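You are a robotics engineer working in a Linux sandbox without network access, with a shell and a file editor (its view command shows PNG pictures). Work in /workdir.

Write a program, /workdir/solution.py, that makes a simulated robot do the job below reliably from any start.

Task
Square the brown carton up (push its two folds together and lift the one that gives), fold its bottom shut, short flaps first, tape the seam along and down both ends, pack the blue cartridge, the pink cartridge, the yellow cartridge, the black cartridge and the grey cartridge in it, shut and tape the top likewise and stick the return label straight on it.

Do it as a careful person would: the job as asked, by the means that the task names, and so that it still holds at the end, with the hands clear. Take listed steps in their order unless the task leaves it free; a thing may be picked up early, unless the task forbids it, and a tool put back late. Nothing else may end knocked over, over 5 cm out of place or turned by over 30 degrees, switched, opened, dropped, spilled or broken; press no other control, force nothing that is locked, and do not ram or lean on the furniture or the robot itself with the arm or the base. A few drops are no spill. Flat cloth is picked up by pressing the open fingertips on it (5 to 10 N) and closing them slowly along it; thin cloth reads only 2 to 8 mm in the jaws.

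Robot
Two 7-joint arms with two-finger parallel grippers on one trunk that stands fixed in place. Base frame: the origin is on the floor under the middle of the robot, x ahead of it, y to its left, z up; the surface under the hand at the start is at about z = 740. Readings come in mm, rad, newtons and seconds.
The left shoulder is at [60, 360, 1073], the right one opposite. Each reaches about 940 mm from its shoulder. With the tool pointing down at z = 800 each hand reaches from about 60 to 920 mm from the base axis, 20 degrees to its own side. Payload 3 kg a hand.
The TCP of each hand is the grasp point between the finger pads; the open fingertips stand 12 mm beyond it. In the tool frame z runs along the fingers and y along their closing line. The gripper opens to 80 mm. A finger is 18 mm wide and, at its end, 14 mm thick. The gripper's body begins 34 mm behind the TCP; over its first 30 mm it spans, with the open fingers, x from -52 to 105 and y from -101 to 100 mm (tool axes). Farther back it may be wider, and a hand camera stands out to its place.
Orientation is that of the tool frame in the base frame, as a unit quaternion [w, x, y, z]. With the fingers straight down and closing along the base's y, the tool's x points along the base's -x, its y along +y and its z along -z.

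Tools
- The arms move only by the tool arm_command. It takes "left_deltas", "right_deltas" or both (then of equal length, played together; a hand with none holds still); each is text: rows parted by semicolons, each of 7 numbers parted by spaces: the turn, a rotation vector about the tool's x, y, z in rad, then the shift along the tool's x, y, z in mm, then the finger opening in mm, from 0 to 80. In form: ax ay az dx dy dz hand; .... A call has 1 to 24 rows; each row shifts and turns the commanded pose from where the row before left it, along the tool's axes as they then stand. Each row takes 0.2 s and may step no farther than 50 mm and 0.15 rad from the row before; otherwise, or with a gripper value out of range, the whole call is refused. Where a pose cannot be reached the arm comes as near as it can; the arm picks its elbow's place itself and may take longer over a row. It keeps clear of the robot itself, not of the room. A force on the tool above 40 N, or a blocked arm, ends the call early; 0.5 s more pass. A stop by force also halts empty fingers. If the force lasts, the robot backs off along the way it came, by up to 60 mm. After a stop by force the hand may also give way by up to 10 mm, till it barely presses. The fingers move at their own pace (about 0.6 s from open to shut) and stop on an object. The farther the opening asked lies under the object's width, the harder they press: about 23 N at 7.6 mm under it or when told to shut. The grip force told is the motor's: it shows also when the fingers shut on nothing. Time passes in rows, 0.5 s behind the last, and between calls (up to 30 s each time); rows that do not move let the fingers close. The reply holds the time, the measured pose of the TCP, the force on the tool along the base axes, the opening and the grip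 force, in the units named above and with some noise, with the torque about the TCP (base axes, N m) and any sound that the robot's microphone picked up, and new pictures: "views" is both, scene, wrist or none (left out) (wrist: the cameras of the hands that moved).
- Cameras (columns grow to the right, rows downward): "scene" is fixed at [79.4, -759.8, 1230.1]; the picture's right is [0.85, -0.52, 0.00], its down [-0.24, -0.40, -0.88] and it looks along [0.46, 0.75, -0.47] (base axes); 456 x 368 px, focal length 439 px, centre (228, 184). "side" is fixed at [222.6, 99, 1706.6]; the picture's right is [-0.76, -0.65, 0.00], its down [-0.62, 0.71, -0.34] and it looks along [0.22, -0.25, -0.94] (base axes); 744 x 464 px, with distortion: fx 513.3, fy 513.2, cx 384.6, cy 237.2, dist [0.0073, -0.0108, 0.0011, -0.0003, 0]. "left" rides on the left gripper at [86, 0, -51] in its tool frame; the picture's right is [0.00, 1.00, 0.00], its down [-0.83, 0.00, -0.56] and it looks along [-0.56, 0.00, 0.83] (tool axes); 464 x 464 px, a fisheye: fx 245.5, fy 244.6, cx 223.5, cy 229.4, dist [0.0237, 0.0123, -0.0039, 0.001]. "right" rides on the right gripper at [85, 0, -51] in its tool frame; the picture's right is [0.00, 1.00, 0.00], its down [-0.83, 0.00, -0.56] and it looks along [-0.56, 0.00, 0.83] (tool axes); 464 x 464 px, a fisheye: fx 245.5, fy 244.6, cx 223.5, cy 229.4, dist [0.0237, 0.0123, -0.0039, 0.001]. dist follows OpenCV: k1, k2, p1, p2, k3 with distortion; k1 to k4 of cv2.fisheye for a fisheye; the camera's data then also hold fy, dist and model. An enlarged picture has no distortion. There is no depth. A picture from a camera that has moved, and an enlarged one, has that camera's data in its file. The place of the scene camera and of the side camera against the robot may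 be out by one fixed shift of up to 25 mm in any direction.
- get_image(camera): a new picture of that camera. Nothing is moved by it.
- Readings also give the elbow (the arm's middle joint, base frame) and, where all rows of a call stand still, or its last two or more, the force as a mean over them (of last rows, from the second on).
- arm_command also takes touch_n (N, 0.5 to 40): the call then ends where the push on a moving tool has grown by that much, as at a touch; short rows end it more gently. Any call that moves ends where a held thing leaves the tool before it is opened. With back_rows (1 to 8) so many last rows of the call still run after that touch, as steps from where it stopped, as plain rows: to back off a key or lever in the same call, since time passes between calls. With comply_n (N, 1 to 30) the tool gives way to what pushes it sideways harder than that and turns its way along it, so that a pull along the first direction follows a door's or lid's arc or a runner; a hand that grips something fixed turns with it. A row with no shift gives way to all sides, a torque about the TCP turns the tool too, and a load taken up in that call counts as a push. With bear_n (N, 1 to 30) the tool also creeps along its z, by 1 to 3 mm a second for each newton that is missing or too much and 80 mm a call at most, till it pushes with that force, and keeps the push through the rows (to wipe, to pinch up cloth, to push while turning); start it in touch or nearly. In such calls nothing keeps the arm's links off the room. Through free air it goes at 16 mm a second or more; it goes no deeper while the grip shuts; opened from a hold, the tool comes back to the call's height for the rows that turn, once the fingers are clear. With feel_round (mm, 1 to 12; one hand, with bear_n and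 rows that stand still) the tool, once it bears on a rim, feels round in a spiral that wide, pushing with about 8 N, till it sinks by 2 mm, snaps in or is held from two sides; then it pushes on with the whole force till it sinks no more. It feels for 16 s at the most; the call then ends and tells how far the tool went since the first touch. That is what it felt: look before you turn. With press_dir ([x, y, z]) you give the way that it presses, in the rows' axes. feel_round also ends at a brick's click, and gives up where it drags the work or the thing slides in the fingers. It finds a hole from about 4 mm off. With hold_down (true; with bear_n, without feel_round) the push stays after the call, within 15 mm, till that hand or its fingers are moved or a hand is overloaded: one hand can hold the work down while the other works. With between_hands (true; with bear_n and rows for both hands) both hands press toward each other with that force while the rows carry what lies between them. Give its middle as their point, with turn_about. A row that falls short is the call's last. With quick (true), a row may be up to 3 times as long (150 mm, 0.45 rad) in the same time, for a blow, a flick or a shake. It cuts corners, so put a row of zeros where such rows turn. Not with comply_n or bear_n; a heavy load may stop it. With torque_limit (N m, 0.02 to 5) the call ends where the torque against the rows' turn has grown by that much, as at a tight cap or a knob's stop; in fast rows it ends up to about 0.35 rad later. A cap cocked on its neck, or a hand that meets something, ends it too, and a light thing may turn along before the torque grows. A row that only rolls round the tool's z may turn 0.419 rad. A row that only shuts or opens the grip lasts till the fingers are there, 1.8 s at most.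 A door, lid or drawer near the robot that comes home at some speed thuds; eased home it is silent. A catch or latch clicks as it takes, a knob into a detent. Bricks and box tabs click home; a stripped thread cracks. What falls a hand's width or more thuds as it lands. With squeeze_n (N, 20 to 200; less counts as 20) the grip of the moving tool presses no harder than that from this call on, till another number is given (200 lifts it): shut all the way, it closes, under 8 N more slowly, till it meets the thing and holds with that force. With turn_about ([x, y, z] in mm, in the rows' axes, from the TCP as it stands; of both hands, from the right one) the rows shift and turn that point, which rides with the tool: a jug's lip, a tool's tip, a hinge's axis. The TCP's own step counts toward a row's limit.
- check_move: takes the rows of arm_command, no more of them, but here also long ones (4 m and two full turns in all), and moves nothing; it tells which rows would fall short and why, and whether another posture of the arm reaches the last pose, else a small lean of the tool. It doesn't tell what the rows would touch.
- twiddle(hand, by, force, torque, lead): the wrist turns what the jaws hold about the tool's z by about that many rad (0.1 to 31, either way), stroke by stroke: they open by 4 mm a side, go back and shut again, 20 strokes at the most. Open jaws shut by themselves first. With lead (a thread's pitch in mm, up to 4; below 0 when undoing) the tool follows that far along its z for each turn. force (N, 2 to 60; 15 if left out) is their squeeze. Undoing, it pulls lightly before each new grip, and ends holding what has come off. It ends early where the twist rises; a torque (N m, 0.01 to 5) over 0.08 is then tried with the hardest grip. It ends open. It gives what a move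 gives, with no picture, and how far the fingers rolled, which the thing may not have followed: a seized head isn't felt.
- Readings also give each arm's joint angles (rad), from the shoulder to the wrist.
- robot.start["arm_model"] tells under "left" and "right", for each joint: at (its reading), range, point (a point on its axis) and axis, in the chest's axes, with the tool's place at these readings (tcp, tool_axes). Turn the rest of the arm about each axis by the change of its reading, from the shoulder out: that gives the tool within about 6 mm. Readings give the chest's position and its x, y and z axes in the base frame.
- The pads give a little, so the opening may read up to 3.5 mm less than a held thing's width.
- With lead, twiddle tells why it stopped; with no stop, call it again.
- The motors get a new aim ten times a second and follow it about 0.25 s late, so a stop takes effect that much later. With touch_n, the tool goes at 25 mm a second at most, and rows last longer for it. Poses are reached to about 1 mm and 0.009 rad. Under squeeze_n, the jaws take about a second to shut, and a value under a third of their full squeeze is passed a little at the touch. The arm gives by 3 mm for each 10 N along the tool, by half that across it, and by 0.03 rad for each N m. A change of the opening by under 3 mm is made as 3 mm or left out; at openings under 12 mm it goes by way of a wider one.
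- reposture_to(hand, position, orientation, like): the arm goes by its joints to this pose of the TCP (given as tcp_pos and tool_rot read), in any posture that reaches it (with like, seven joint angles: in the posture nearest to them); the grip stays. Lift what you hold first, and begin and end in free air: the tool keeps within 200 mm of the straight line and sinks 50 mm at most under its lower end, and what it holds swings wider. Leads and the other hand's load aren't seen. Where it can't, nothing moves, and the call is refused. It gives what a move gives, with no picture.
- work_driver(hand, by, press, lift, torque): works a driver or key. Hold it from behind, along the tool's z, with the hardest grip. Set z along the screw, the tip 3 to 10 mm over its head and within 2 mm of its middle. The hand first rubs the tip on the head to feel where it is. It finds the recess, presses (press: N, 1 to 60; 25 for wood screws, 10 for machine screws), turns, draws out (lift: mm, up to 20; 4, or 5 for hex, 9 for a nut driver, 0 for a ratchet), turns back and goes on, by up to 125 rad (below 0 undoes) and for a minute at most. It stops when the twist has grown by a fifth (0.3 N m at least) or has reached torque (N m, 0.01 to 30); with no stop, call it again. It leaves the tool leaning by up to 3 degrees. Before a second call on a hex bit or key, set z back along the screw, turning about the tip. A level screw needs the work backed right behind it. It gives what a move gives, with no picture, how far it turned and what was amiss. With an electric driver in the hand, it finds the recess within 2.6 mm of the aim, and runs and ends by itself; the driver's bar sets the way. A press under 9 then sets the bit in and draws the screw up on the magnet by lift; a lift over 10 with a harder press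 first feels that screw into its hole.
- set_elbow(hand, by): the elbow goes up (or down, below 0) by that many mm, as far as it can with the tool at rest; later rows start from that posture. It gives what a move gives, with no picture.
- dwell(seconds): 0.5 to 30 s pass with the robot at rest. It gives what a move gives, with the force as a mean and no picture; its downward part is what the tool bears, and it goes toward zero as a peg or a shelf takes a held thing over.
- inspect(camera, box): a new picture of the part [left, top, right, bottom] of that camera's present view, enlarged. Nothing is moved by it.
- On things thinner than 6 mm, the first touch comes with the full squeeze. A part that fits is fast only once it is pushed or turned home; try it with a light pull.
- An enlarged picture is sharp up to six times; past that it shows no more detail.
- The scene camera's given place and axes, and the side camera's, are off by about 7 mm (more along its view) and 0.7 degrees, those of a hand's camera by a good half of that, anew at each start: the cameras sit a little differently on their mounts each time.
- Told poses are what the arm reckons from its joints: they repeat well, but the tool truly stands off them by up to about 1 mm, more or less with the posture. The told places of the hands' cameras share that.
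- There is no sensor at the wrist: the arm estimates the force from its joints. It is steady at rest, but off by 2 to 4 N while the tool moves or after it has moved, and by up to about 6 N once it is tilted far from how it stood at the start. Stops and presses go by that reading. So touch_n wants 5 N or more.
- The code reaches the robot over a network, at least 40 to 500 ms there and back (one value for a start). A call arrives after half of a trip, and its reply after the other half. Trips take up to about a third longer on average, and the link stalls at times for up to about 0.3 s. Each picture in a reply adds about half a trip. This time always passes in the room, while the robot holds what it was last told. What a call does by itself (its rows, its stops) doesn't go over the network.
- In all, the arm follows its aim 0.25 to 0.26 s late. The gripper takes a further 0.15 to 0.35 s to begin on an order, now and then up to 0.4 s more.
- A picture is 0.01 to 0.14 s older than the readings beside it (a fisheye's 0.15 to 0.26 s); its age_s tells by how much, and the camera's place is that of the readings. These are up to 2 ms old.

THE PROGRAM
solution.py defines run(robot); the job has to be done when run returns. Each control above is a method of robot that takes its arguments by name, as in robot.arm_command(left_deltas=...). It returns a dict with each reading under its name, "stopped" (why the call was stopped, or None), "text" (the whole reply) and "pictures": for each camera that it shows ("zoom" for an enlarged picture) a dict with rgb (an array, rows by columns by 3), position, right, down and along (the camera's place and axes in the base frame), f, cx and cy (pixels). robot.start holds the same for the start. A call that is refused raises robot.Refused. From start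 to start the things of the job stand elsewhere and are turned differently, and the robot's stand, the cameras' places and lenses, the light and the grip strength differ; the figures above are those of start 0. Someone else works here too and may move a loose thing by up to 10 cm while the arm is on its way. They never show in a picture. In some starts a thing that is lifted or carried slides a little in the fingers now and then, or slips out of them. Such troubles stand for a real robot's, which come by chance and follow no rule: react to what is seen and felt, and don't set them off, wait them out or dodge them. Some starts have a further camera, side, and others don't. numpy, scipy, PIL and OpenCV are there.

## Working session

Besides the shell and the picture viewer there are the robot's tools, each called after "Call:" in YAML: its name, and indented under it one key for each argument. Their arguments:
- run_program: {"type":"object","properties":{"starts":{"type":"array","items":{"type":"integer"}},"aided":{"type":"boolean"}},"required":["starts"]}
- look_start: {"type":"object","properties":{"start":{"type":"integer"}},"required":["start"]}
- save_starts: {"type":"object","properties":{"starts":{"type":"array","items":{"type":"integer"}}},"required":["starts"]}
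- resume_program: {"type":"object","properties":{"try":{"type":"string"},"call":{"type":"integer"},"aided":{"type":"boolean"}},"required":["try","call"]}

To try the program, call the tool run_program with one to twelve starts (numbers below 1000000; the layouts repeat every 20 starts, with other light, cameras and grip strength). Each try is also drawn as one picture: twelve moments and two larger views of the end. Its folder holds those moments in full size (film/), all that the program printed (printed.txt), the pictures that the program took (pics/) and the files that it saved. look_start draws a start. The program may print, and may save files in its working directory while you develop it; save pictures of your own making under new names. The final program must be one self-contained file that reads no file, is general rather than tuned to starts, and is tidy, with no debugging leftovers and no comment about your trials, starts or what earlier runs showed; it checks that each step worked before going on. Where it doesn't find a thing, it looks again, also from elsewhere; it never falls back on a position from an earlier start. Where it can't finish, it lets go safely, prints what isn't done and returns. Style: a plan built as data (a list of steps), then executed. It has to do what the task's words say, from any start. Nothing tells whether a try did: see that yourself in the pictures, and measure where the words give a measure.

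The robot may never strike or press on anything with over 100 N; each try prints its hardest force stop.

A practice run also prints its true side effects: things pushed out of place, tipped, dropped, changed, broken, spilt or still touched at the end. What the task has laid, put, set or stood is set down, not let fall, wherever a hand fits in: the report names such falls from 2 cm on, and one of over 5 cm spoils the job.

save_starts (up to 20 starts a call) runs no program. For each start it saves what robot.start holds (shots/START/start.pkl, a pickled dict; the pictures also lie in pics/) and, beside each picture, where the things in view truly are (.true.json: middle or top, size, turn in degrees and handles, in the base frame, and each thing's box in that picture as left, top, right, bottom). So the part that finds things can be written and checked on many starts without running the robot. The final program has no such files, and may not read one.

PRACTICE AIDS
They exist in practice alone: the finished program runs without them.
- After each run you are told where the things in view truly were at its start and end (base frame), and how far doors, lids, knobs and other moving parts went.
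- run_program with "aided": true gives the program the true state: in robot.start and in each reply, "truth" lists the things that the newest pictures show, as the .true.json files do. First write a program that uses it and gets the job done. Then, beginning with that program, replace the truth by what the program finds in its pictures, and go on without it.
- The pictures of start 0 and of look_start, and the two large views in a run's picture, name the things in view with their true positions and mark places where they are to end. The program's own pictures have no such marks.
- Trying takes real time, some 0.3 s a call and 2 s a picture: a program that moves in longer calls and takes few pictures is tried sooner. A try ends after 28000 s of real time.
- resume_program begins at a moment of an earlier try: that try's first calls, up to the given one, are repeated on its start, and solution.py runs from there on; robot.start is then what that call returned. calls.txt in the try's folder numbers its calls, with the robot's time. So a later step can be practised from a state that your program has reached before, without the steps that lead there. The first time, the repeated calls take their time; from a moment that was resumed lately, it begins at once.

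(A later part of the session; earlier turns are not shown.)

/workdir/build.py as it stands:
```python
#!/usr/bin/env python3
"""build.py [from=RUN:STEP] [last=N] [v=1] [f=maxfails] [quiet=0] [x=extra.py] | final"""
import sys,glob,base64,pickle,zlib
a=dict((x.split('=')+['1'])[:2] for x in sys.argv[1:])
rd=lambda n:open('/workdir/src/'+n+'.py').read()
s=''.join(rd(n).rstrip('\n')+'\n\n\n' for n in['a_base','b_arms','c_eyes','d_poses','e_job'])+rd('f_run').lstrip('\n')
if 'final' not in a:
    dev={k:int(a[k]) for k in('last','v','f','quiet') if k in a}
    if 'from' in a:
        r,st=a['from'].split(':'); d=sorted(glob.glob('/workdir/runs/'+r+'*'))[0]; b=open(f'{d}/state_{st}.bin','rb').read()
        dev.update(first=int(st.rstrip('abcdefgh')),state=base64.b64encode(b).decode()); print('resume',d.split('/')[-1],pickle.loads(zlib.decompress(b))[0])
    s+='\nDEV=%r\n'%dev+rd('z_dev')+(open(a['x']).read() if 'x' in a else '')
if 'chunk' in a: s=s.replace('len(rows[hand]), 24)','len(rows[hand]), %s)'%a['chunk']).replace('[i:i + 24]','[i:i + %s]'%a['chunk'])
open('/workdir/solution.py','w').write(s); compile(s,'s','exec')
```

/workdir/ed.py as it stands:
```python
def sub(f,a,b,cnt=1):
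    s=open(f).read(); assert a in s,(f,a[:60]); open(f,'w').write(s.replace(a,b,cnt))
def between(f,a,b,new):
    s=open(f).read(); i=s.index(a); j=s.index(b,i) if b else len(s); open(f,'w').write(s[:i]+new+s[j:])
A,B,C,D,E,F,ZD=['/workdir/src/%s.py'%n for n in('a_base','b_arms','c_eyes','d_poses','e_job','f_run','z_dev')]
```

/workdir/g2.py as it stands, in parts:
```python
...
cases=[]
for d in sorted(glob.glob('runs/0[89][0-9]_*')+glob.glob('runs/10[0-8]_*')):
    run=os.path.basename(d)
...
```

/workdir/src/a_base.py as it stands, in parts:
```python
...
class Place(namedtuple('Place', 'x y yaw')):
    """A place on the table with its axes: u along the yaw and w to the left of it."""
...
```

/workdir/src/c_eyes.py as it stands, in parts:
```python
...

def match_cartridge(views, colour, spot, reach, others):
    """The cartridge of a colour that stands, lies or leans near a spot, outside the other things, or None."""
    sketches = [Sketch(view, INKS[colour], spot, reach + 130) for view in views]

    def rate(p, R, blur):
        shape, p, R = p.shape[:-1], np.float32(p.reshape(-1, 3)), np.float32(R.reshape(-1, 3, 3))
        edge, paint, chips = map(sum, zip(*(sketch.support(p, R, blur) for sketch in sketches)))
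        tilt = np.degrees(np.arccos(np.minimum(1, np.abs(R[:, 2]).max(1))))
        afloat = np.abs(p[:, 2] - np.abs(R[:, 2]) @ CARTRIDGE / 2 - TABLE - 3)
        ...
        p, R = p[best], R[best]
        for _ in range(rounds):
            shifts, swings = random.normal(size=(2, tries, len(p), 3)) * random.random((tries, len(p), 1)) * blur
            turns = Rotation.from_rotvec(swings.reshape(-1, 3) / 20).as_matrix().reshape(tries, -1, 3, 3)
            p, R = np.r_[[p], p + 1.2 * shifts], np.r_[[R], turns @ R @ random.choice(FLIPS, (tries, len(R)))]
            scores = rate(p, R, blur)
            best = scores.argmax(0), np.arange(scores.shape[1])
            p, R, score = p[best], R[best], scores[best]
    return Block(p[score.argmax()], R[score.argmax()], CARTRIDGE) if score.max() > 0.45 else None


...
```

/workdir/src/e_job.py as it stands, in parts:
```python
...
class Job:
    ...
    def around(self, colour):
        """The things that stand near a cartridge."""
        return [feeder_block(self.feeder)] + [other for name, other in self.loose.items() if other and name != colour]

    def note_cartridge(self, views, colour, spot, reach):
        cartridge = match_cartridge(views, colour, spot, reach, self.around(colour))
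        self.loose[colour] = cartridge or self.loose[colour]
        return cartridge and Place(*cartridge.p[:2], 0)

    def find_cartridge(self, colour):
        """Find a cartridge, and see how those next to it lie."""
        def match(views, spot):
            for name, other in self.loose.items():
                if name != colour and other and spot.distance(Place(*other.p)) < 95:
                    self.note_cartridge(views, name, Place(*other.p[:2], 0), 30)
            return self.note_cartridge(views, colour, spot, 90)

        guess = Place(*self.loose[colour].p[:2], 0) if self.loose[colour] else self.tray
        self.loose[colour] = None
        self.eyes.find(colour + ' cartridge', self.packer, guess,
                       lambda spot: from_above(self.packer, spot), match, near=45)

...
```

```bash
cd /workdir; python3 - <<'EOF'
from ed import *
sub(C,"def match_cartridge(views, colour, spot, reach, others):","def match_cartridge(views, colour, spot, reach, others, least):")
sub(C,"if score.max() > 0.45 else None","if score.max() > least else None")
sub(E,'''    def note_cartridge(self, views, colour, spot, reach):
        cartridge = match_cartridge(views, colour, spot, reach, self.around(colour))
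''','''    def note_cartridge(self, views, colour, spot, reach, least=0.55):
        cartridge = match_cartridge(views, colour, spot, reach, self.around(colour), least)
''')
sub(E,'''        """Find a cartridge, and see how those next to it lie."""
''','''        """Find a cartridge, and see how those next to it lie. If it is lost, a fainter likeness will do."""
''')
sub(E,"            return self.note_cartridge(views, colour, spot, 90)\n","            return self.note_cartridge(views, colour, spot, 90, least)\n")
sub(E,"""        guess = Place(*self.loose[colour].p[:2], 0) if self.loose[colour] else self.tray
""","""        guess, least = (Place(*self.loose[colour].p[:2], 0), 0.55) if self.loose[colour] else (self.tray, 0.45)
""")
EOF
sed -i 's/c\[.reach.\],others)/c["reach"],others,0)/' g3.py; sed -i "s/glob.glob('runs\/0\[89\]\[0-9\]_\*')+/glob.glob('runs\/09[0-9]_*')+/" g2.py; python3 g2.py | head -1; grep -n "match_cartridge" mock.py | cut -c1-200; ./build.py v=1 f=8; (time python3 g3.py norm "col=='grey' and reach==200 or col in('grey','black') and reach==90 and (run in('108_start69','108_start64') or i%5==0)") > g3_norm.txt 2>&1 &
```

```text
688 42
94:      match_cartridge=lambda v,c,*a:standing(r.P(c+' cartridge').shifted(-2),84,24,743,783),match_label=lambda v,s,z=815:r.P('return label',90) if z==815 else s if 'press' in r.step else None,
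```

Call:
run_program:
  starts: [69,64,72,73,74,75,76,77,78,79,81,85]
  aided: true

```text
start 69: the program ran to its end; ended at 1439 s after 595 calls; force stops 0; side effects: none; picture: runs/114_start69/film.png
truly, at the start (base frame, mm): brown carton middle [512.0, -173.0, 742.0], turned -76.0 degrees; blue cartridge middle [439.0, 30.0, 764.0], turned -87.0 degrees; brown carton inside top [468.0, -183.0, 818.0], turned -76.0 degrees; pink cartridge middle [495.0, 31.0, 764.0], turned -92.0 degrees; yellow cartridge middle [551.0, 33.0, 764.0], turned -88.0 degrees; black cartridge middle [607.0, 34.0, 764.0], turned -86.0 degrees; grey cartridge middle [663.0, 35.0, 764.0], turned -91.0 degrees; return label middle [482.0, 180.0, 815.0], turned -81.0 degrees; label feeder middle [514.0, 186.0, 777.0], turned -81.0 degrees; brown carton back top flap middle [634.0, -297.0, 751.0], turned to 0.0 degrees (shut 90.0, open 0.0); brown carton back wall middle [547.0, -318.0, 751.0], turned to 178.0 degrees (shut 90.0, open 0.0); brown carton right top flap middle [638.0, -332.0, 744.0], turned to -0.0 degrees (shut 90.0, open 0.0); cartridge tray middle [551.0, 33.0, 747.0], turned -89.0 degrees; brown carton front top flap middle [598.0, -151.0, 742.0], turned to 0.0 degrees (shut 90.0, open 0.0); brown carton right wall middle [556.0, -353.0, 744.0], turned to 2.0 degrees (shut 90.0, open 0.0); brown carton left top flap middle [586.0, -118.0, 748.0], turned to 0.0 degrees (shut 90.0, open 0.0)
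truly, at the end (base frame, mm): brown carton middle [509.0, -289.0, 792.0], turned -109.0 degrees; blue cartridge middle [382.0, -247.0, 765.0], turned -109.0 degrees; brown carton inside top [437.0, -264.0, 748.0], turned -109.0 degrees; pink cartridge middle [495.0, -283.0, 767.0], turned -109.0 degrees; yellow cartridge middle [472.0, -277.0, 767.0], turned -109.0 degrees; black cartridge middle [450.0, -268.0, 767.0], turned -109.0 degrees; grey cartridge middle [427.0, -260.0, 767.0], turned -109.0 degrees; return label middle [398.0, -244.0, 845.0], turned 160.0 degrees; label feeder middle [514.0, 186.0, 777.0], turned -81.0 degrees; green tape gun middle [569.0, -567.0, 769.0], turned 6.0 degrees; brown carton right top flap middle [410.0, -336.0, 839.0], turned to 89.9 degrees (shut 90.0, open 0.0); brown carton right wall middle [399.0, -372.0, 792.0], turned to 87.6 degrees (shut 90.0, open 0.0); green two-by-four brick middle [601.0, 600.0, 752.0], turned 91.0 degrees; blue two-by-two brick middle [661.0, 583.0, 752.0], turned -92.0 degrees
truly, parts that move: brown carton back top flap turns from 90 (shut) to 0 (open) degrees: 0 at the start, -138.3 to 90.3 on the way, 90.2 at the end; brown carton back wall turns from 90 (shut) to 0 (open) degrees: 178 at the start, 45 to 178 on the way, 92.4 at the end; brown carton right top flap turns from 90 (shut) to 0 (open) degrees: -0 at the start, -0 to 148.1 on the way, 89.9 at the end; brown carton front top flap turns from 90 (shut) to 0 (open) degrees: 0 at the start, -140.2 to 90.3 on the way, 90.1 at the end; brown carton right wall turns from 90 (shut) to 0 (open) degrees: 2 at the start, 2 to 135 on the way, 87.6 at the end; brown carton left top flap turns from 90 (shut) to 0 (open) degrees: 0 at the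 start, 0 to 148.6 on the way, 89.9 at the end; brown carton left wall turns from 90 (shut) to 0 (open) degrees: 2 at the start, 2 to 96.9 on the way, 87.6 at the end; brown carton back bottom flap turns from 90 (shut) to 0 (open) degrees: 0 at the start, -2 to 90.3 on the way, 90 at the end
re; nothing moved
   refused 555 reposture_to left [ 404.  -66. 1000.] it found no way there; nothing moved
   refused 555 reposture_to left [ 404.  -66. 1000.] it found no way there; nothing moved
   558 l [ 412 -207  869] F[-1  0  5] g0.2/28  
   559 l [ 412 -206  869] F[-1  0  6] g0.2/28  
   562 r [ 386 -279  860] F[-4  2 11] g30.6  
#25 press_label @568 t1382
    574 label (398 -244 -110) err 0.1 0.4 0.3
    587 label (399 -245 -110) err 0.1 1.4 0.3
#26 finish @587 t1433
LEFT 0
                                                                                                                                                                                                                                                                                                                                                                                                                                                                                                                                                                                                                                                                                                                                                                                                                                                                                                                                                                                                                                                                                                                                                                                                                                                                                                                                                                                                                                                                                                                                                                                                                                                                                   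                                                                                                                                                                                                                                                                                                                                                                                             
END t1438

start 64: the program ran to its end; ended at 1311 s after 589 calls; force stops 0; side effects: none; picture: runs/114_start64/film.png
truly, at the start (base frame, mm): brown carton middle [569.0, -168.0, 742.0], turned -92.0 degrees; blue cartridge middle [461.0, 77.0, 764.0], turned -91.0 degrees; brown carton inside top [524.0, -167.0, 818.0], turned -92.0 degrees; pink cartridge middle [516.0, 75.0, 764.0], turned -96.0 degrees; yellow cartridge middle [572.0, 72.0, 764.0], turned -92.0 degrees; black cartridge middle [628.0, 70.0, 764.0], turned -90.0 degrees; grey cartridge middle [684.0, 67.0, 764.0], turned -95.0 degrees; return label middle [536.0, 235.0, 815.0], turned -96.0 degrees; label feeder middle [569.0, 231.0, 777.0], turned -96.0 degrees; brown carton front top flap middle [658.0, -172.0, 742.0], turned to 0.0 degrees (shut 90.0, open 0.0); brown carton left top flap middle [655.0, -137.0, 748.0], turned to 0.0 degrees (shut 90.0, open 0.0); brown carton back top flap middle [652.0, -322.0, 751.0], turned to 0.0 degrees (shut 90.0, open 0.0); brown carton left wall middle [570.0, -133.0, 748.0], turned to 2.0 degrees (shut 90.0, open 0.0); brown carton back wall middle [563.0, -318.0, 751.0], turned to 178.0 degrees (shut 90.0, open 0.0); brown carton right top flap middle [647.0, -356.0, 744.0], turned to -0.0 degrees (shut 90.0, open 0.0); cartridge tray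 middle [572.0, 72.0, 747.0], turned -93.0 degrees
truly, at the end (base frame, mm): brown carton middle [558.0, -245.0, 792.0], turned -105.0 degrees; blue cartridge middle [427.0, -212.0, 765.0], turned -105.0 degrees; brown carton inside top [484.0, -225.0, 748.0], turned -105.0 degrees; pink cartridge middle [540.0, -249.0, 766.0], turned -105.0 degrees; yellow cartridge middle [517.0, -244.0, 766.0], turned -106.0 degrees; black cartridge middle [493.0, -238.0, 766.0], turned -106.0 degrees; grey cartridge middle [472.0, -222.0, 765.0], turned -105.0 degrees; return label middle [442.0, -209.0, 845.0], turned 165.0 degrees; label feeder middle [569.0, 231.0, 777.0], turned -97.0 degrees; green tape gun middle [574.0, -568.0, 769.0], turned -26.0 degrees; brown carton right wall middle [453.0, -336.0, 792.0], turned to 87.5 degrees (shut 90.0, open 0.0); brown carton right top flap middle [462.0, -299.0, 839.0], turned to 89.9 degrees (shut 90.0, open 0.0)
truly, parts that move: brown carton front top flap turns from 90 (shut) to 0 (open) degrees: 0 at the start, -145.6 to 90.3 on the way, 90.1 at the end; brown carton left top flap turns from 90 (shut) to 0 (open) degrees: 0 at the start, 0 to 147.1 on the way, 89.9 at the end; brown carton back top flap turns from 90 (shut) to 0 (open) degrees: 0 at the start, -134.9 to 90.3 on the way, 90.2 at the end; brown carton left wall turns from 90 (shut) to 0 (open) degrees: 2 at the start, 2 to 96.3 on the way, 87.5 at the end; brown carton back wall turns from 90 (shut) to 0 (open) degrees: 178 at the start, 45 to 178 on the way, 92.5 at the end; brown carton right top flap turns from 90 (shut) to 0 (open) degrees: -0 at the start, -0 to 149.6 on the way, 89.9 at the end; brown carton right bottom flap turns from 90 (shut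) to 0 (open) degrees: -0 at the start, -0 to 150.9 on the way, 89.7 at the end; brown carton back bottom flap turns from 90 (shut) to 0 (open) degrees: 0 at the start, -2.1 to 90.3 on the way, 90 at the end
ft [ 448. -190. 1000.] it found no way there; nothing moved
   refused 551 reposture_to left [ 448. -190. 1000.] it found no way there; nothing moved
   555 l [ 454 -170  869] F[ 1 -3  5] g0.4/28  
   556 l [ 454 -170  869] F[ 0 -2  5] g0.4/29  
   559 r [ 433 -245  860] F[ 1  0 10] g30.0  
#25 press_label @565 t1257
    571 label (442 -209 -105) err -0.4 0.4 0.6
   577 r [ 456 -160  865] F[ 2 -3  1] g9.9  
    584 label (442 -209 -105) err -0.4 0.4 -0.4
#26 finish @584 t1305
LEFT 0
                                                                                                                                                                                                                                                                                                                                                                                                                                                                                                                                                                                                                                                                                                                                                                                                                                                                                                                                                                                                                                                                                                                                                                                                                                                                                                                                                                                                                                                                                                                                                                                                                                                                                                                                                                        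                                                                                                                                                                                                                                                                                                        
END t1310

start 72: the program ran to its end; ended at 1556 s after 651 calls; force stops 0; side effects: yellow cartridge was let fall 2 cm into its place; picture: runs/114_start72/film.png
truly, at the start (base frame, mm): brown carton middle [436.0, -182.0, 742.0], turned -87.0 degrees; blue cartridge middle [389.0, 5.0, 764.0], turned -86.0 degrees; brown carton inside top [392.0, -184.0, 818.0], turned -87.0 degrees; pink cartridge middle [445.0, 8.0, 764.0], turned -91.0 degrees; yellow cartridge middle [501.0, 10.0, 764.0], turned -87.0 degrees; black cartridge middle [557.0, 12.0, 764.0], turned -85.0 degrees; grey cartridge middle [613.0, 14.0, 764.0], turned -90.0 degrees; return label middle [471.0, 183.0, 815.0], turned -79.0 degrees; label feeder middle [503.0, 189.0, 777.0], turned -79.0 degrees; brown carton left wall middle [435.0, -147.0, 748.0], turned to 2.0 degrees (shut 90.0, open 0.0); brown carton back wall middle [444.0, -332.0, 751.0], turned to 178.0 degrees (shut 90.0, open 0.0); brown carton front top flap middle [525.0, -178.0, 742.0], turned to 0.0 degrees (shut 90.0, open 0.0); brown carton left top flap middle [519.0, -143.0, 748.0], turned to 0.0 degrees (shut 90.0, open 0.0); brown carton back top flap middle [532.0, -327.0, 751.0], turned to 0.0 degrees (shut 90.0, open 0.0); brown carton front bottom flap middle [348.0, -186.0, 742.0], turned to 0.0 degrees (shut 90.0, open 0.0); brown carton left bottom flap middle [350.0, -151.0, 748.0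], turned to 0.0 degrees (shut 90.0, open 0.0)
truly, at the end (base frame, mm): brown carton middle [508.0, -317.0, 792.0], turned -110.0 degrees; blue cartridge middle [381.0, -277.0, 767.0], turned 69.0 degrees; brown carton inside top [436.0, -290.0, 748.0], turned -110.0 degrees; pink cartridge middle [494.0, -315.0, 767.0], turned 70.0 degrees; yellow cartridge middle [471.0, -308.0, 765.0], turned 70.0 degrees; black cartridge middle [452.0, -290.0, 766.0], turned 70.0 degrees; grey cartridge middle [426.0, -291.0, 767.0], turned 70.0 degrees; return label middle [397.0, -270.0, 845.0], turned 159.0 degrees; green tape gun middle [456.0, -619.0, 769.0], turned 11.0 degrees; label feeder middle [503.0, 189.0, 777.0], turned -79.0 degrees; brown carton right top flap middle [408.0, -361.0, 839.0], turned to 89.9 degrees (shut 90.0, open 0.0); brown carton right wall middle [396.0, -397.0, 792.0], turned to 87.8 degrees (shut 90.0, open 0.0); green two-by-four brick middle [551.0, 600.0, 752.0], turned 91.0 degrees; blue two-by-two brick middle [611.0, 583.0, 752.0], turned -92.0 degrees; brown carton front top flap middle [472.0, -303.0, 843.0], turned to 90.1 degrees (shut 90.0, open 0.0); black two-by-four building plate middle [683.0, 569.0, 745.0], turned -89.0 degrees
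truly, parts that move: brown carton left wall turns from 90 (shut) to 0 (open) degrees: 2 at the start, 2 to 96.6 on the way, 87.8 at the end; brown carton back wall turns from 90 (shut) to 0 (open) degrees: 178 at the start, 45.2 to 178 on the way, 92.2 at the end; brown carton front top flap turns from 90 (shut) to 0 (open) degrees: 0 at the start, -141.1 to 90.3 on the way, 90.1 at the end; brown carton left top flap turns from 90 (shut) to 0 (open) degrees: 0 at the start, 0 to 148.3 on the way, 89.9 at the end; brown carton back top flap turns from 90 (shut) to 0 (open) degrees: 0 at the start, -138.8 to 90.3 on the way, 90.2 at the end; brown carton front bottom flap turns from 90 (shut) to 0 (open) degrees: 0 at the start, 0 to 90.3 on the way, 90 at the end; brown carton left bottom flap turns from 90 (shut) to 0 (open) degrees: 0 at the start, 0 to 148.3 on the way, 89.7 at the end; brown carton back bottom flap turns from 90 (shut) to 0 (open) degrees: 0 at the start, -2 to 90.3 on the way, 90 at the end

   refused 610 reposture_to left [ 404. -251. 1000.] it found no way there; nothing moved
   616 l [ 412 -231  869] F[0 1 5] g0.3/30  
   617 l [ 412 -231  869] F[1 1 5] g0.3/31  
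   620 r [ 385 -303  860] F[-2  0 12] g30.4  
#25 press_label @626 t1498
    634 label (397 -271 -111) err 0.3 0.6 0.4
    647 label (397 -271 -111) err 0.8 0.6 0.4
#26 finish @647 t1551
LEFT 0
                                                                                                                                                                                                                                                                                                                                                                                                                                                                                                                                                                                                                                                                                                                                                                                                                                                                                                                                                                                                                                                                                                                                                                                                                                                                                                                                                                                                                                                                                                                                                                                                                                                                                                                                                                                                                                                                                                                                                                                                                                                                                
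END t1556 [(16, 'the fingers met something on their way down'), (22, 'stopped (right hand): the held thing left the tool')]

start 73: the program ran to its end; ended at 1563 s after 717 calls; force stops 0; side effects: return gun on the floor; picture: runs/114_start73/film.png
truly, at the start (base frame, mm): brown carton middle [446.0, -76.0, 742.0], turned -75.0 degrees; blue cartridge middle [353.0, 143.0, 764.0], turned -93.0 degrees; brown carton inside top [403.0, -87.0, 818.0], turned -75.0 degrees; pink cartridge middle [409.0, 138.0, 764.0], turned -98.0 degrees; yellow cartridge middle [465.0, 134.0, 764.0], turned -94.0 degrees; black cartridge middle [521.0, 129.0, 764.0], turned -92.0 degrees; grey cartridge middle [576.0, 125.0, 764.0], turned -97.0 degrees; return label middle [417.0, 284.0, 815.0], turned -84.0 degrees; brown carton back top flap middle [571.0, -197.0, 751.0], turned to 0.0 degrees (shut 90.0, open 0.0); brown carton front top flap middle [531.0, -52.0, 742.0], turned to 0.0 degrees (shut 90.0, open 0.0); brown carton back wall middle [485.0, -220.0, 751.0], turned to 178.0 degrees (shut 90.0, open 0.0); brown carton left top flap middle [518.0, -19.0, 748.0], turned to 0.0 degrees (shut 90.0, open 0.0); brown carton right top flap middle [577.0, -231.0, 744.0], turned to -0.0 degrees (shut 90.0, open 0.0); brown carton left wall middle [436.0, -42.0, 748.0], turned to 2.0 degrees (shut 90.0, open 0.0); brown carton right wall middle [495.0, -254.0, 744.0], turned to 2.0 degrees (shut 90.0, open 0.0); brown carton back bottom flap middle [400.0, -244.0, 751.0], turned to 0.0 degrees (shut 90.0, open 0.0)
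truly, at the end (base frame, mm): brown carton middle [514.0, -189.0, 792.0], turned -106.0 degrees; blue cartridge middle [382.0, -166.0, 766.0], turned -105.0 degrees; brown carton inside top [440.0, -168.0, 748.0], turned -106.0 degrees; pink cartridge middle [499.0, -186.0, 767.0], turned -106.0 degrees; yellow cartridge middle [476.0, -179.0, 767.0], turned -106.0 degrees; black cartridge middle [453.0, -172.0, 767.0], turned -106.0 degrees; grey cartridge middle [430.0, -165.0, 765.0], turned -106.0 degrees; return label middle [417.0, 284.0, 815.0], turned -84.0 degrees; brown carton back top flap middle [386.0, -160.0, 874.0], turned to 35.3 degrees (shut 90.0, open 0.0); brown carton back wall middle [365.0, -154.0, 792.0], turned to 92.5 degrees (shut 90.0, open 0.0); brown carton right top flap middle [418.0, -242.0, 840.0], turned to 88.8 degrees (shut 90.0, open 0.0); brown carton left top flap middle [461.0, -101.0, 839.0], turned to 89.8 degrees (shut 90.0, open 0.0); brown carton front top flap middle [494.0, -183.0, 875.0], turned to 34.1 degrees (shut 90.0, open 0.0); label feeder middle [449.0, 287.0, 777.0], turned -84.0 degrees; brown carton left wall middle [469.0, -63.0, 792.0], turned to 87.5 degrees (shut 90.0, open 0.0); brown carton right wall middle [409.0, -279.0, 792.0], turned to 87.5 degrees (shut 90.0, open 0.0)
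truly, parts that move: brown carton back top flap turns from 90 (shut) to 0 (open) degrees: 0 at the start, -137.3 to 90.3 on the way, 35.3 at the end; brown carton front top flap turns from 90 (shut) to 0 (open) degrees: 0 at the start, -140.5 to 90.3 on the way, 34.1 at the end; brown carton back wall turns from 90 (shut) to 0 (open) degrees: 178 at the start, 45.5 to 178 on the way, 92.5 at the end; brown carton left top flap turns from 90 (shut) to 0 (open) degrees: 0 at the start, 0 to 149.7 on the way, 89.8 at the end; brown carton right top flap turns from 90 (shut) to 0 (open) degrees: -0 at the start, -0 to 148.6 on the way, 88.8 at the end; brown carton left wall turns from 90 (shut) to 0 (open) degrees: 2 at the start, 2 to 134.5 on the way, 87.5 at the end; brown carton right wall turns from 90 (shut) to 0 (open) degrees: 2 at the start, 2 to 134.5 on the way, 87.5 at the end; brown carton back bottom flap turns from 90 (shut) to 0 (open) degrees: 0 at the start, -2 to 90.3 on the way, 90 at the end
e
FAILED 710 [('take_gun', 1680), ('find_gun', 1670)]
the tape gun is not to be seen
                                                                                                                                                                                                                                                                                                                                                                                                                                                                                                                                                                                                                                                                                                                                                                                                                                                                                                                                                                                                                                                                                                                                                                                                                                                                                                                                       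                                                                                                                                                                                                                                                                                                                                                                                                                                                                                                                                                                                                                                                                                                                                         
END t1562 [(9, 'stopped in row 2 (right hand): the held thing left'), (9, 'the tape gun is not to be seen'), (9, 'the right hand fell short of its pose'), (9, 'the right hand fell short of its pose'), (14, 'the fingers met something on their way down'), (20, 'the tape gun is not to be seen'), (20, 'the tape gun is not to be seen'), (20, 'the tape gun is not to be seen'), (20, 'the tape gun is not to be seen')]

start 74: the program ran to its end; ended at 1457 s after 629 calls; force stops 0; side effects: yellow cartridge was let fall 2 cm into its place; picture: runs/114_start74/film.png
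truly, at the start (base frame, mm): brown carton middle [538.0, -163.0, 742.0], turned -88.0 degrees; blue cartridge middle [462.0, 34.0, 764.0], turned -87.0 degrees; brown carton inside top [493.0, -164.0, 818.0], turned -88.0 degrees; pink cartridge middle [518.0, 35.0, 764.0], turned -92.0 degrees; yellow cartridge middle [574.0, 36.0, 764.0], turned -88.0 degrees; black cartridge middle [630.0, 36.0, 764.0], turned -86.0 degrees; grey cartridge middle [686.0, 37.0, 764.0], turned -91.0 degrees; return label middle [570.0, 178.0, 815.0], turned -71.0 degrees; label feeder middle [601.0, 189.0, 777.0], turned -71.0 degrees; brown carton back top flap middle [633.0, -309.0, 751.0], turned to 0.0 degrees (shut 90.0, open 0.0); brown carton back wall middle [544.0, -312.0, 751.0], turned to 178.0 degrees (shut 90.0, open 0.0); brown carton right top flap middle [630.0, -344.0, 744.0], turned to -0.0 degrees (shut 90.0, open 0.0); brown carton right wall middle [545.0, -348.0, 744.0], turned to 2.0 degrees (shut 90.0, open 0.0); brown carton front top flap middle [626.0, -159.0, 742.0], turned to 0.0 degrees (shut 90.0, open 0.0); brown carton back bottom flap middle [455.0, -316.0, 751.0], turned to 0.0 degrees (shut 90.0, open 0.0); brown carton left top flap middle [621.0, -124.0, 748.0], turned to 0.0 degrees (shut 90.0, open 0.0)
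truly, at the end (base frame, mm): brown carton middle [558.0, -282.0, 792.0], turned -107.0 degrees; blue cartridge middle [428.0, -249.0, 767.0], turned 72.0 degrees; brown carton inside top [484.0, -259.0, 748.0], turned -107.0 degrees; pink cartridge middle [543.0, -282.0, 765.0], turned 73.0 degrees; yellow cartridge middle [520.0, -275.0, 765.0], turned 73.0 degrees; black cartridge middle [496.0, -268.0, 767.0], turned 73.0 degrees; grey cartridge middle [472.0, -262.0, 765.0], turned 73.0 degrees; return label middle [444.0, -242.0, 845.0], turned 163.0 degrees; green tape gun middle [542.0, -571.0, 769.0], turned 23.0 degrees; label feeder middle [601.0, 189.0, 777.0], turned -71.0 degrees; brown carton right top flap middle [460.0, -332.0, 839.0], turned to 89.9 degrees (shut 90.0, open 0.0); brown carton right wall middle [450.0, -369.0, 792.0], turned to 87.8 degrees (shut 90.0, open 0.0); green two-by-four brick middle [651.0, 600.0, 752.0], turned 91.0 degrees; blue two-by-two brick middle [711.0, 583.0, 752.0], turned -92.0 degrees
truly, parts that move: brown carton back top flap turns from 90 (shut) to 0 (open) degrees: 0 at the start, -150.9 to 90.3 on the way, 90.2 at the end; brown carton back wall turns from 90 (shut) to 0 (open) degrees: 178 at the start, 45.1 to 178 on the way, 92.2 at the end; brown carton right top flap turns from 90 (shut) to 0 (open) degrees: -0 at the start, -0 to 150.1 on the way, 89.9 at the end; brown carton right wall turns from 90 (shut) to 0 (open) degrees: 2 at the start, 2 to 134.9 on the way, 87.8 at the end; brown carton front top flap turns from 90 (shut) to 0 (open) degrees: 0 at the start, -131.5 to 90.3 on the way, 90.1 at the end; brown carton back bottom flap turns from 90 (shut) to 0 (open) degrees: 0 at the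 start, -2 to 90.3 on the way, 90 at the end; brown carton left top flap turns from 90 (shut) to 0 (open) degrees: 0 at the start, 0 to 146.5 on the way, 89.9 at the end; brown carton left wall turns from 90 (shut) to 0 (open) degrees: 2 at the start, 2 to 98.5 on the way, 87.8 at the end
err 0.1 0.4 -0.5
   593 l [532 166 840] F[5 3 7] g3.1/24  
   598 l [ 456 -202  869] F[0 0 6] g0.2/24  
   599 l [ 456 -202  869] F[0 0 6] g0.2/24  
   602 r [ 434 -276  860] F[-1  1 11] g29.9  
   604 l [ 467 -165  896] F[ 3 -2  1] g8.6  
#25 press_label @608 t1403
    614 label (444 -243 -107) err 0.8 0.5 -0.1
    627 label (445 -243 -107) err 0.8 1.0 -0.1
#26 finish @627 t1452
   629 r [ 400 -651 1089] F[ 0 -3  3] g80.1 RP 
LEFT 0
                                                                                                                                                                                                                                                                                                                                                                                                                                                                                                                                                                                                                                                                                                                                                                                                                                                                                                                                                                                                                                                                                                                                                                                                                                                                                                                                                                                                                                                                                                                                                                                                                                                                                                                                        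                                                                                                                                                                                                                                                                                                                                        
END t1457 [(14, 'the cartridge is not between the fingers')]

start 75: the program ran to its end; ended at 1428 s after 680 calls; force stops 1, the hardest at 40 N; side effects: none; picture: runs/114_start75/film.png
truly, at the start (base frame, mm): brown carton middle [461.0, -229.0, 742.0], turned -107.0 degrees; blue cartridge middle [343.0, -17.0, 764.0], turned -88.0 degrees; brown carton inside top [419.0, -216.0, 818.0], turned -107.0 degrees; pink cartridge middle [399.0, -17.0, 764.0], turned -93.0 degrees; yellow cartridge middle [455.0, -17.0, 764.0], turned -89.0 degrees; black cartridge middle [511.0, -17.0, 764.0], turned -87.0 degrees; grey cartridge middle [567.0, -17.0, 764.0], turned -92.0 degrees; return label middle [408.0, 129.0, 815.0], turned -82.0 degrees; label feeder middle [441.0, 134.0, 777.0], turned -82.0 degrees; cartridge tray middle [455.0, -17.0, 747.0], turned -90.0 degrees; brown carton back wall middle [417.0, -372.0, 751.0], turned to 178.0 degrees (shut 90.0, open 0.0); brown carton back top flap middle [502.0, -398.0, 751.0], turned to 0.0 degrees (shut 90.0, open 0.0); brown carton back bottom flap middle [332.0, -346.0, 751.0], turned to 0.0 degrees (shut 90.0, open 0.0); brown carton left wall middle [472.0, -195.0, 748.0], turned to 2.0 degrees (shut 90.0, open 0.0); brown carton front top flap middle [546.0, -255.0, 742.0], turned to 0.0 degrees (shut 90.0, open 0.0); brown carton right bottom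 flap middle [326.0, -381.0, 744.0], turned to -0.0 degrees (shut 90.0, open 0.0)
truly, at the end (base frame, mm): brown carton middle [506.0, -342.0, 792.0], turned -112.0 degrees; blue cartridge middle [384.0, -288.0, 766.0], turned 69.0 degrees; pink cartridge middle [492.0, -338.0, 767.0], turned 69.0 degrees; yellow cartridge middle [470.0, -329.0, 767.0], turned 69.0 degrees; black cartridge middle [446.0, -323.0, 765.0], turned 69.0 degrees; grey cartridge middle [424.0, -312.0, 767.0], turned 69.0 degrees; return label middle [355.0, 248.0, 740.0], turned 48.0 degrees; green tape gun middle [451.0, -633.0, 769.0], turned -12.0 degrees; brown carton right top flap middle [407.0, -383.0, 839.0], turned to 90.0 degrees (shut 90.0, open 0.0); green two-by-four brick middle [551.0, 550.0, 752.0], turned 91.0 degrees; brown carton right wall middle [393.0, -419.0, 792.0], turned to 88.9 degrees (shut 90.0, open 0.0); label feeder middle [437.0, 143.0, 777.0], turned -87.0 degrees; brown carton front top flap middle [471.0, -328.0, 843.0], turned to 90.2 degrees (shut 90.0, open 0.0); black two-by-four building plate middle [682.0, 519.0, 745.0], turned -89.0 degrees; brown carton back top flap middle [398.0, -302.0, 843.0], turned to 90.3 degrees (shut 90.0, open 0.0)
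truly, parts that move: brown carton back wall turns from 90 (shut) to 0 (open) degrees: 178 at the start, 45.1 to 178 on the way, 91.1 at the end; brown carton back top flap turns from 90 (shut) to 0 (open) degrees: 0 at the start, -143.2 to 90.3 on the way, 90.3 at the end; brown carton back bottom flap turns from 90 (shut) to 0 (open) degrees: 0 at the start, -2 to 90.3 on the way, 90 at the end; brown carton left wall turns from 90 (shut) to 0 (open) degrees: 2 at the start, 2 to 134.9 on the way, 88.9 at the end; brown carton front top flap turns from 90 (shut) to 0 (open) degrees: 0 at the start, -135.9 to 90.3 on the way, 90.2 at the end; brown carton right bottom flap turns from 90 (shut) to 0 (open) degrees: -0 at the start, -0 to 150.4 on the way, 89.7 at the end; brown carton left top flap turns from 90 (shut) to 0 (open) degrees: 0 at the start, 0 to 147.8 on the way, 90 at the end; brown carton front bottom flap turns from 90 (shut) to 0 (open) degrees: 0 at the start, 0 to 90.3 on the way, 90 at the end
55.0, 248.0, 740.0])
    670 label NOT FOUND ([355.0, 248.0, 740.0])
    674 label NOT FOUND ([355.0, 248.0, 740.0])
    678 label NOT FOUND ([355.0, 248.0, 740.0])
FAILED 678 [('lay_label', 1940), ('take_label', 1920)]
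Could not lay the label on the carton: the label is not to be seen
LEFT 3
                                                                                                                                                                                                                                                                                                                                                                                                                                                                                                                                                                                                                                                                                                                                                                                                                                                                                                                                                                                                                                                                                                                                                                                                                                                                                                                                                                                                                                                                                                                                                                                                                                                                                                                                                                                                                                                                                                                                                                                                                                                                                
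END t1427 [(24, 'stopped in row 5 (left hand): the force on the too'), (24, 'the label is not to be seen'), (24, 'stopped in row 11 (left hand): the held thing left'), (24, 'the label is not to be seen')]

start 76: the program ran to its end; ended at 1677 s after 751 calls; force stops 0; side effects: none; picture: runs/114_start76/film.png
truly, at the start (base frame, mm): brown carton middle [679.0, -208.0, 742.0], turned -97.0 degrees; blue cartridge middle [549.0, 44.0, 764.0], turned -94.0 degrees; brown carton inside top [635.0, -202.0, 818.0], turned -97.0 degrees; pink cartridge middle [605.0, 39.0, 764.0], turned -99.0 degrees; yellow cartridge middle [660.0, 33.0, 764.0], turned -95.0 degrees; black cartridge middle [716.0, 28.0, 764.0], turned -93.0 degrees; grey cartridge middle [772.0, 22.0, 764.0], turned -98.0 degrees; return label middle [620.0, 196.0, 815.0], turned -99.0 degrees; brown carton back bottom flap middle [573.0, -346.0, 751.0], turned to 0.0 degrees (shut 90.0, open 0.0); brown carton back wall middle [661.0, -357.0, 751.0], turned to 178.0 degrees (shut 90.0, open 0.0); label feeder middle [652.0, 190.0, 777.0], turned -99.0 degrees; brown carton right bottom flap middle [572.0, -381.0, 744.0], turned to -0.0 degrees (shut 90.0, open 0.0); brown carton front bottom flap middle [591.0, -197.0, 742.0], turned to 0.0 degrees (shut 90.0, open 0.0); brown carton left bottom flap middle [599.0, -163.0, 748.0], turned to 0.0 degrees (shut 90.0, open 0.0); brown carton back top flap middle [749.0, -368.0, 751.0], turned to 0.0 degrees (shut 90.0, open 0.0); brown carton left wall middle [684.0, -173.0, 748.0], turned to 2.0 degrees (shut 90.0, open 0.0)
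truly, at the end (base frame, mm): brown carton middle [657.0, -292.0, 792.0], turned -105.0 degrees; blue cartridge middle [525.0, -263.0, 767.0], turned 74.0 degrees; brown carton inside top [583.0, -272.0, 748.0], turned -105.0 degrees; pink cartridge middle [642.0, -293.0, 765.0], turned 74.0 degrees; yellow cartridge middle [618.0, -287.0, 765.0], turned 75.0 degrees; black cartridge middle [595.0, -282.0, 765.0], turned 75.0 degrees; grey cartridge middle [572.0, -273.0, 767.0], turned 75.0 degrees; return label middle [543.0, -257.0, 845.0], turned 165.0 degrees; label feeder middle [652.0, 190.0, 777.0], turned -99.0 degrees; brown carton right top flap middle [561.0, -346.0, 839.0], turned to 89.9 degrees (shut 90.0, open 0.0); brown carton right wall middle [552.0, -383.0, 792.0], turned to 87.5 degrees (shut 90.0, open 0.0); green tape gun middle [679.0, -588.0, 769.0], turned 11.0 degrees
truly, parts that move: brown carton back bottom flap turns from 90 (shut) to 0 (open) degrees: 0 at the start, -2 to 90.3 on the way, 90 at the end; brown carton back wall turns from 90 (shut) to 0 (open) degrees: 178 at the start, 45 to 178 on the way, 92.5 at the end; brown carton right bottom flap turns from 90 (shut) to 0 (open) degrees: -0 at the start, -0 to 151.1 on the way, 89.7 at the end; brown carton front bottom flap turns from 90 (shut) to 0 (open) degrees: 0 at the start, 0 to 90.3 on the way, 90 at the end; brown carton left bottom flap turns from 90 (shut) to 0 (open) degrees: 0 at the start, 0 to 145.6 on the way, 89.7 at the end; brown carton back top flap turns from 90 (shut) to 0 (open) degrees: 0 at the start, -135.1 to 90.3 on the way, 90.2 at the end; brown carton left wall turns from 90 (shut) to 0 (open) degrees: 2 at the start, 2 to 95.9 on the way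, 87.5 at the end; brown carton front top flap turns from 90 (shut) to 0 (open) degrees: 0 at the start, -144.1 to 90.3 on the way, 90.1 at the end
12] g0.5/30  
   716 l [ 552 -217  869] F[-2 -1  5] g0.3/30  
   717 l [ 552 -217  869] F[-2 -1  5] g0.3/30  
   720 r [ 532 -291  860] F[-3  0 10] g30.7  
#25 press_label @726 t1626
    732 label (543 -257 -105) err 0.2 -0.2 -0.2
    745 label (543 -257 -105) err 0.2 -0.2 -0.2
#26 finish @745 t1672
LEFT 0
                                                                                                                                                                                                                                                                                                                                                                                                                                                                                                                                                                                                                                                                                                                                                                                                                                                                                                                                                                                                                                                                                                                                                                                                                                                                                                                                                                                                                                                                                                                                                                                                                                                                                                                                                                                                                                                                                                                                                                                                                        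                                                        
END t1676 [(20, 'stopped in row 7 (right hand): the held thing left'), (20, 'stopped in row 9 (right hand): the held thing left'), (20, 'stopped in row 5 (right hand): the held thing left')]

start 77: the program ran to its end; ended at 1486 s after 609 calls; force stops 0; side effects: blue cartridge was let fall 2 cm into its place; picture: runs/114_start77/film.png
truly, at the start (base frame, mm): brown carton middle [551.0, -167.0, 742.0], turned -103.0 degrees; blue cartridge middle [482.0, 30.0, 764.0], turned -83.0 degrees; brown carton inside top [508.0, -157.0, 818.0], turned -103.0 degrees; pink cartridge middle [537.0, 35.0, 764.0], turned -88.0 degrees; yellow cartridge middle [593.0, 40.0, 764.0], turned -84.0 degrees; black cartridge middle [649.0, 45.0, 764.0], turned -82.0 degrees; grey cartridge middle [705.0, 50.0, 764.0], turned -87.0 degrees; return label middle [532.0, 188.0, 815.0], turned -90.0 degrees; label feeder middle [565.0, 188.0, 777.0], turned -90.0 degrees; brown carton left bottom flap middle [477.0, -114.0, 748.0], turned to 0.0 degrees (shut 90.0, open 0.0); brown carton front bottom flap middle [465.0, -147.0, 742.0], turned to 0.0 degrees (shut 90.0, open 0.0); brown carton left wall middle [559.0, -133.0, 748.0], turned to 2.0 degrees (shut 90.0, open 0.0); brown carton back bottom flap middle [430.0, -293.0, 751.0], turned to 0.0 degrees (shut 90.0, open 0.0); brown carton back wall middle [516.0, -313.0, 751.0], turned to 178.0 degrees (shut 90.0, open 0.0); brown carton left top flap middle [642.0, -153.0, 748.0], turned to 0.0 degrees (shut 90.0, open 0.0); brown carton front top flap middle [638.0, -188.0, 742.0], turned to 0.0 degrees (shut 90.0, open 0.0)
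truly, at the end (base frame, mm): brown carton middle [555.0, -286.0, 792.0], turned -108.0 degrees; blue cartridge middle [427.0, -243.0, 766.0], turned 73.0 degrees; brown carton inside top [482.0, -262.0, 748.0], turned -108.0 degrees; pink cartridge middle [538.0, -285.0, 767.0], turned 73.0 degrees; yellow cartridge middle [516.0, -277.0, 767.0], turned 73.0 degrees; black cartridge middle [493.0, -270.0, 767.0], turned 73.0 degrees; grey cartridge middle [470.0, -254.0, 766.0], turned 75.0 degrees; return label middle [441.0, -246.0, 845.0], turned 162.0 degrees; green tape gun middle [530.0, -558.0, 769.0], turned -3.0 degrees; label feeder middle [565.0, 188.0, 777.0], turned -90.0 degrees; brown carton right top flap middle [457.0, -335.0, 839.0], turned to 89.9 degrees (shut 90.0, open 0.0); brown carton right wall middle [447.0, -372.0, 792.0], turned to 87.6 degrees (shut 90.0, open 0.0); green two-by-four brick middle [651.0, 600.0, 752.0], turned 91.0 degrees; blue two-by-two brick middle [711.0, 583.0, 752.0], turned -92.0 degrees
truly, parts that move: brown carton left bottom flap turns from 90 (shut) to 0 (open) degrees: 0 at the start, 0 to 151.4 on the way, 89.7 at the end; brown carton front bottom flap turns from 90 (shut) to 0 (open) degrees: 0 at the start, 0 to 90.3 on the way, 90 at the end; brown carton left wall turns from 90 (shut) to 0 (open) degrees: 2 at the start, 2 to 97.6 on the way, 87.6 at the end; brown carton back bottom flap turns from 90 (shut) to 0 (open) degrees: 0 at the start, -2 to 90.3 on the way, 90 at the end; brown carton back wall turns from 90 (shut) to 0 (open) degrees: 178 at the start, 45.4 to 178 on the way, 92.4 at the end; brown carton left top flap turns from 90 (shut) to 0 (open) degrees: 0 at the start, 0 to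 150.7 on the way, 89.9 at the end; brown carton front top flap turns from 90 (shut) to 0 (open) degrees: 0 at the start, -140.5 to 90.2 on the way, 90 at the end; brown carton back top flap turns from 90 (shut) to 0 (open) degrees: 0 at the start, -137.4 to 90.3 on the way, 90.2 at the end
4 -1 -2] g0.2/33  
   refused 567 reposture_to left [ 447. -225. 1000.] it found no way there; nothing moved
   refused 567 reposture_to left [ 447. -225. 1000.] it found no way there; nothing moved
   573 l [ 454 -205  869] F[-1  0  7] g0.2/33  
   574 l [ 454 -205  869] F[-1  1  7] g0.2/33  
   577 r [ 431 -278  859] F[0 0 7] g29.7  
#25 press_label @583 t1426
    591 label (441 -245 -107) err -0.8 0.2 0.6
    604 label (441 -245 -107) err -0.8 0.2 0.6
#26 finish @604 t1480
LEFT 0
                                                                                                                                                                                                                                                                                                                                                                                                                                                                                                                                                                                                                                                                                                                                                                                                                                                                                                                                                                                                                                                                                                                                                                                                                                                                                                                                                                                                                                                                                                                                                                                                                                                                                    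                                                                                                                                                                                                                                                                                                                                                                                            
END t1485

start 78: the program ran to its end; ended at 1495 s after 653 calls; force stops 0; side effects: none; picture: runs/114_start78/film.png
truly, at the start (base frame, mm): brown carton middle [514.0, -165.0, 742.0], turned -112.0 degrees; blue cartridge middle [570.0, 42.0, 764.0], turned 90.0 degrees; brown carton inside top [473.0, -149.0, 818.0], turned -112.0 degrees; pink cartridge middle [514.0, 44.0, 764.0], turned 85.0 degrees; yellow cartridge middle [458.0, 46.0, 764.0], turned 89.0 degrees; black cartridge middle [402.0, 48.0, 764.0], turned 91.0 degrees; grey cartridge middle [346.0, 51.0, 764.0], turned 86.0 degrees; return label middle [513.0, 210.0, 815.0], turned -74.0 degrees; label feeder middle [545.0, 219.0, 777.0], turned -74.0 degrees; brown carton front top flap middle [597.0, -197.0, 742.0], turned to 0.0 degrees (shut 90.0, open 0.0); brown carton left top flap middle [606.0, -163.0, 748.0], turned to 0.0 degrees (shut 90.0, open 0.0); brown carton left wall middle [527.0, -132.0, 748.0], turned to 2.0 degrees (shut 90.0, open 0.0); brown carton back top flap middle [542.0, -337.0, 751.0], turned to 0.0 degrees (shut 90.0, open 0.0); brown carton back wall middle [459.0, -304.0, 751.0], turned to 178.0 degrees (shut 90.0, open 0.0); brown carton left bottom flap middle [448.0, -101.0, 748.0], turned to 0.0 degrees (shut 90.0, open 0.0); brown carton front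 bottom flap middle [432.0, -132.0, 742.0], turned to 0.0 degrees (shut 90.0, open 0.0)
truly, at the end (base frame, mm): brown carton middle [509.0, -281.0, 792.0], turned -109.0 degrees; blue cartridge middle [382.0, -235.0, 766.0], turned 72.0 degrees; pink cartridge middle [493.0, -280.0, 765.0], turned 72.0 degrees; yellow cartridge middle [470.0, -273.0, 765.0], turned 71.0 degrees; black cartridge middle [449.0, -259.0, 767.0], turned 71.0 degrees; grey cartridge middle [427.0, -250.0, 767.0], turned 71.0 degrees; return label middle [419.0, 277.0, 740.0], turned 73.0 degrees; label feeder middle [546.0, 220.0, 777.0], turned -74.0 degrees; green tape gun middle [498.0, -513.0, 769.0], turned -7.0 degrees; brown carton right top flap middle [410.0, -328.0, 839.0], turned to 90.8 degrees (shut 90.0, open 0.0); brown carton right wall middle [399.0, -365.0, 792.0], turned to 87.6 degrees (shut 90.0, open 0.0); green two-by-four brick middle [601.0, 650.0, 752.0], turned 91.0 degrees; blue two-by-two brick middle [661.0, 633.0, 752.0], turned -92.0 degrees
truly, parts that move: brown carton front top flap turns from 90 (shut) to 0 (open) degrees: 0 at the start, -135.1 to 90.3 on the way, 90.1 at the end; brown carton left top flap turns from 90 (shut) to 0 (open) degrees: 0 at the start, 0 to 146.7 on the way, 90 at the end; brown carton left wall turns from 90 (shut) to 0 (open) degrees: 2 at the start, 2 to 134.8 on the way, 87.6 at the end; brown carton back top flap turns from 90 (shut) to 0 (open) degrees: 0 at the start, -144.7 to 90.3 on the way, 90.3 at the end; brown carton back wall turns from 90 (shut) to 0 (open) degrees: 178 at the start, 45.2 to 178 on the way, 92.4 at the end; brown carton left bottom flap turns from 90 (shut) to 0 (open) degrees: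 0 at the start, 0 to 146.8 on the way, 89.7 at the end; brown carton front bottom flap turns from 90 (shut) to 0 (open) degrees: 0 at the start, 0 to 90.3 on the way, 90 at the end; brown carton right bottom flap turns from 90 (shut) to 0 (open) degrees: -0 at the start, -0 to 152.1 on the way, 89.7 at the end
 NOT FOUND ([419.0, 277.0, 740.0])
    636 label NOT FOUND ([419.0, 277.0, 740.0])
    640 label NOT FOUND ([419.0, 277.0, 740.0])
    644 label NOT FOUND ([419.0, 277.0, 740.0])
FAILED 644 [('lay_label', 1940), ('take_label', 1920)]
Could not lay the label on the carton: the label is not to be seen
LEFT 3
                                                                                                                                                                                                                                                                                                                                                                                                                                                                                                                                                                                                                                                                                                                                                                                                                                                                                                                                                                                                                                                                                                                                                                                                                                                                                                                                                                                                                                                                                                                                                                                                                                                                                                                                                                                                                                                   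                                                                                                                                                                                                                             
END t1495 [(24, 'the left hand fell short of its pose'), (24, 'the label is not to be seen'), (24, 'stopped in row 7 (left hand): the held thing left '), (24, 'the label is not to be seen')]

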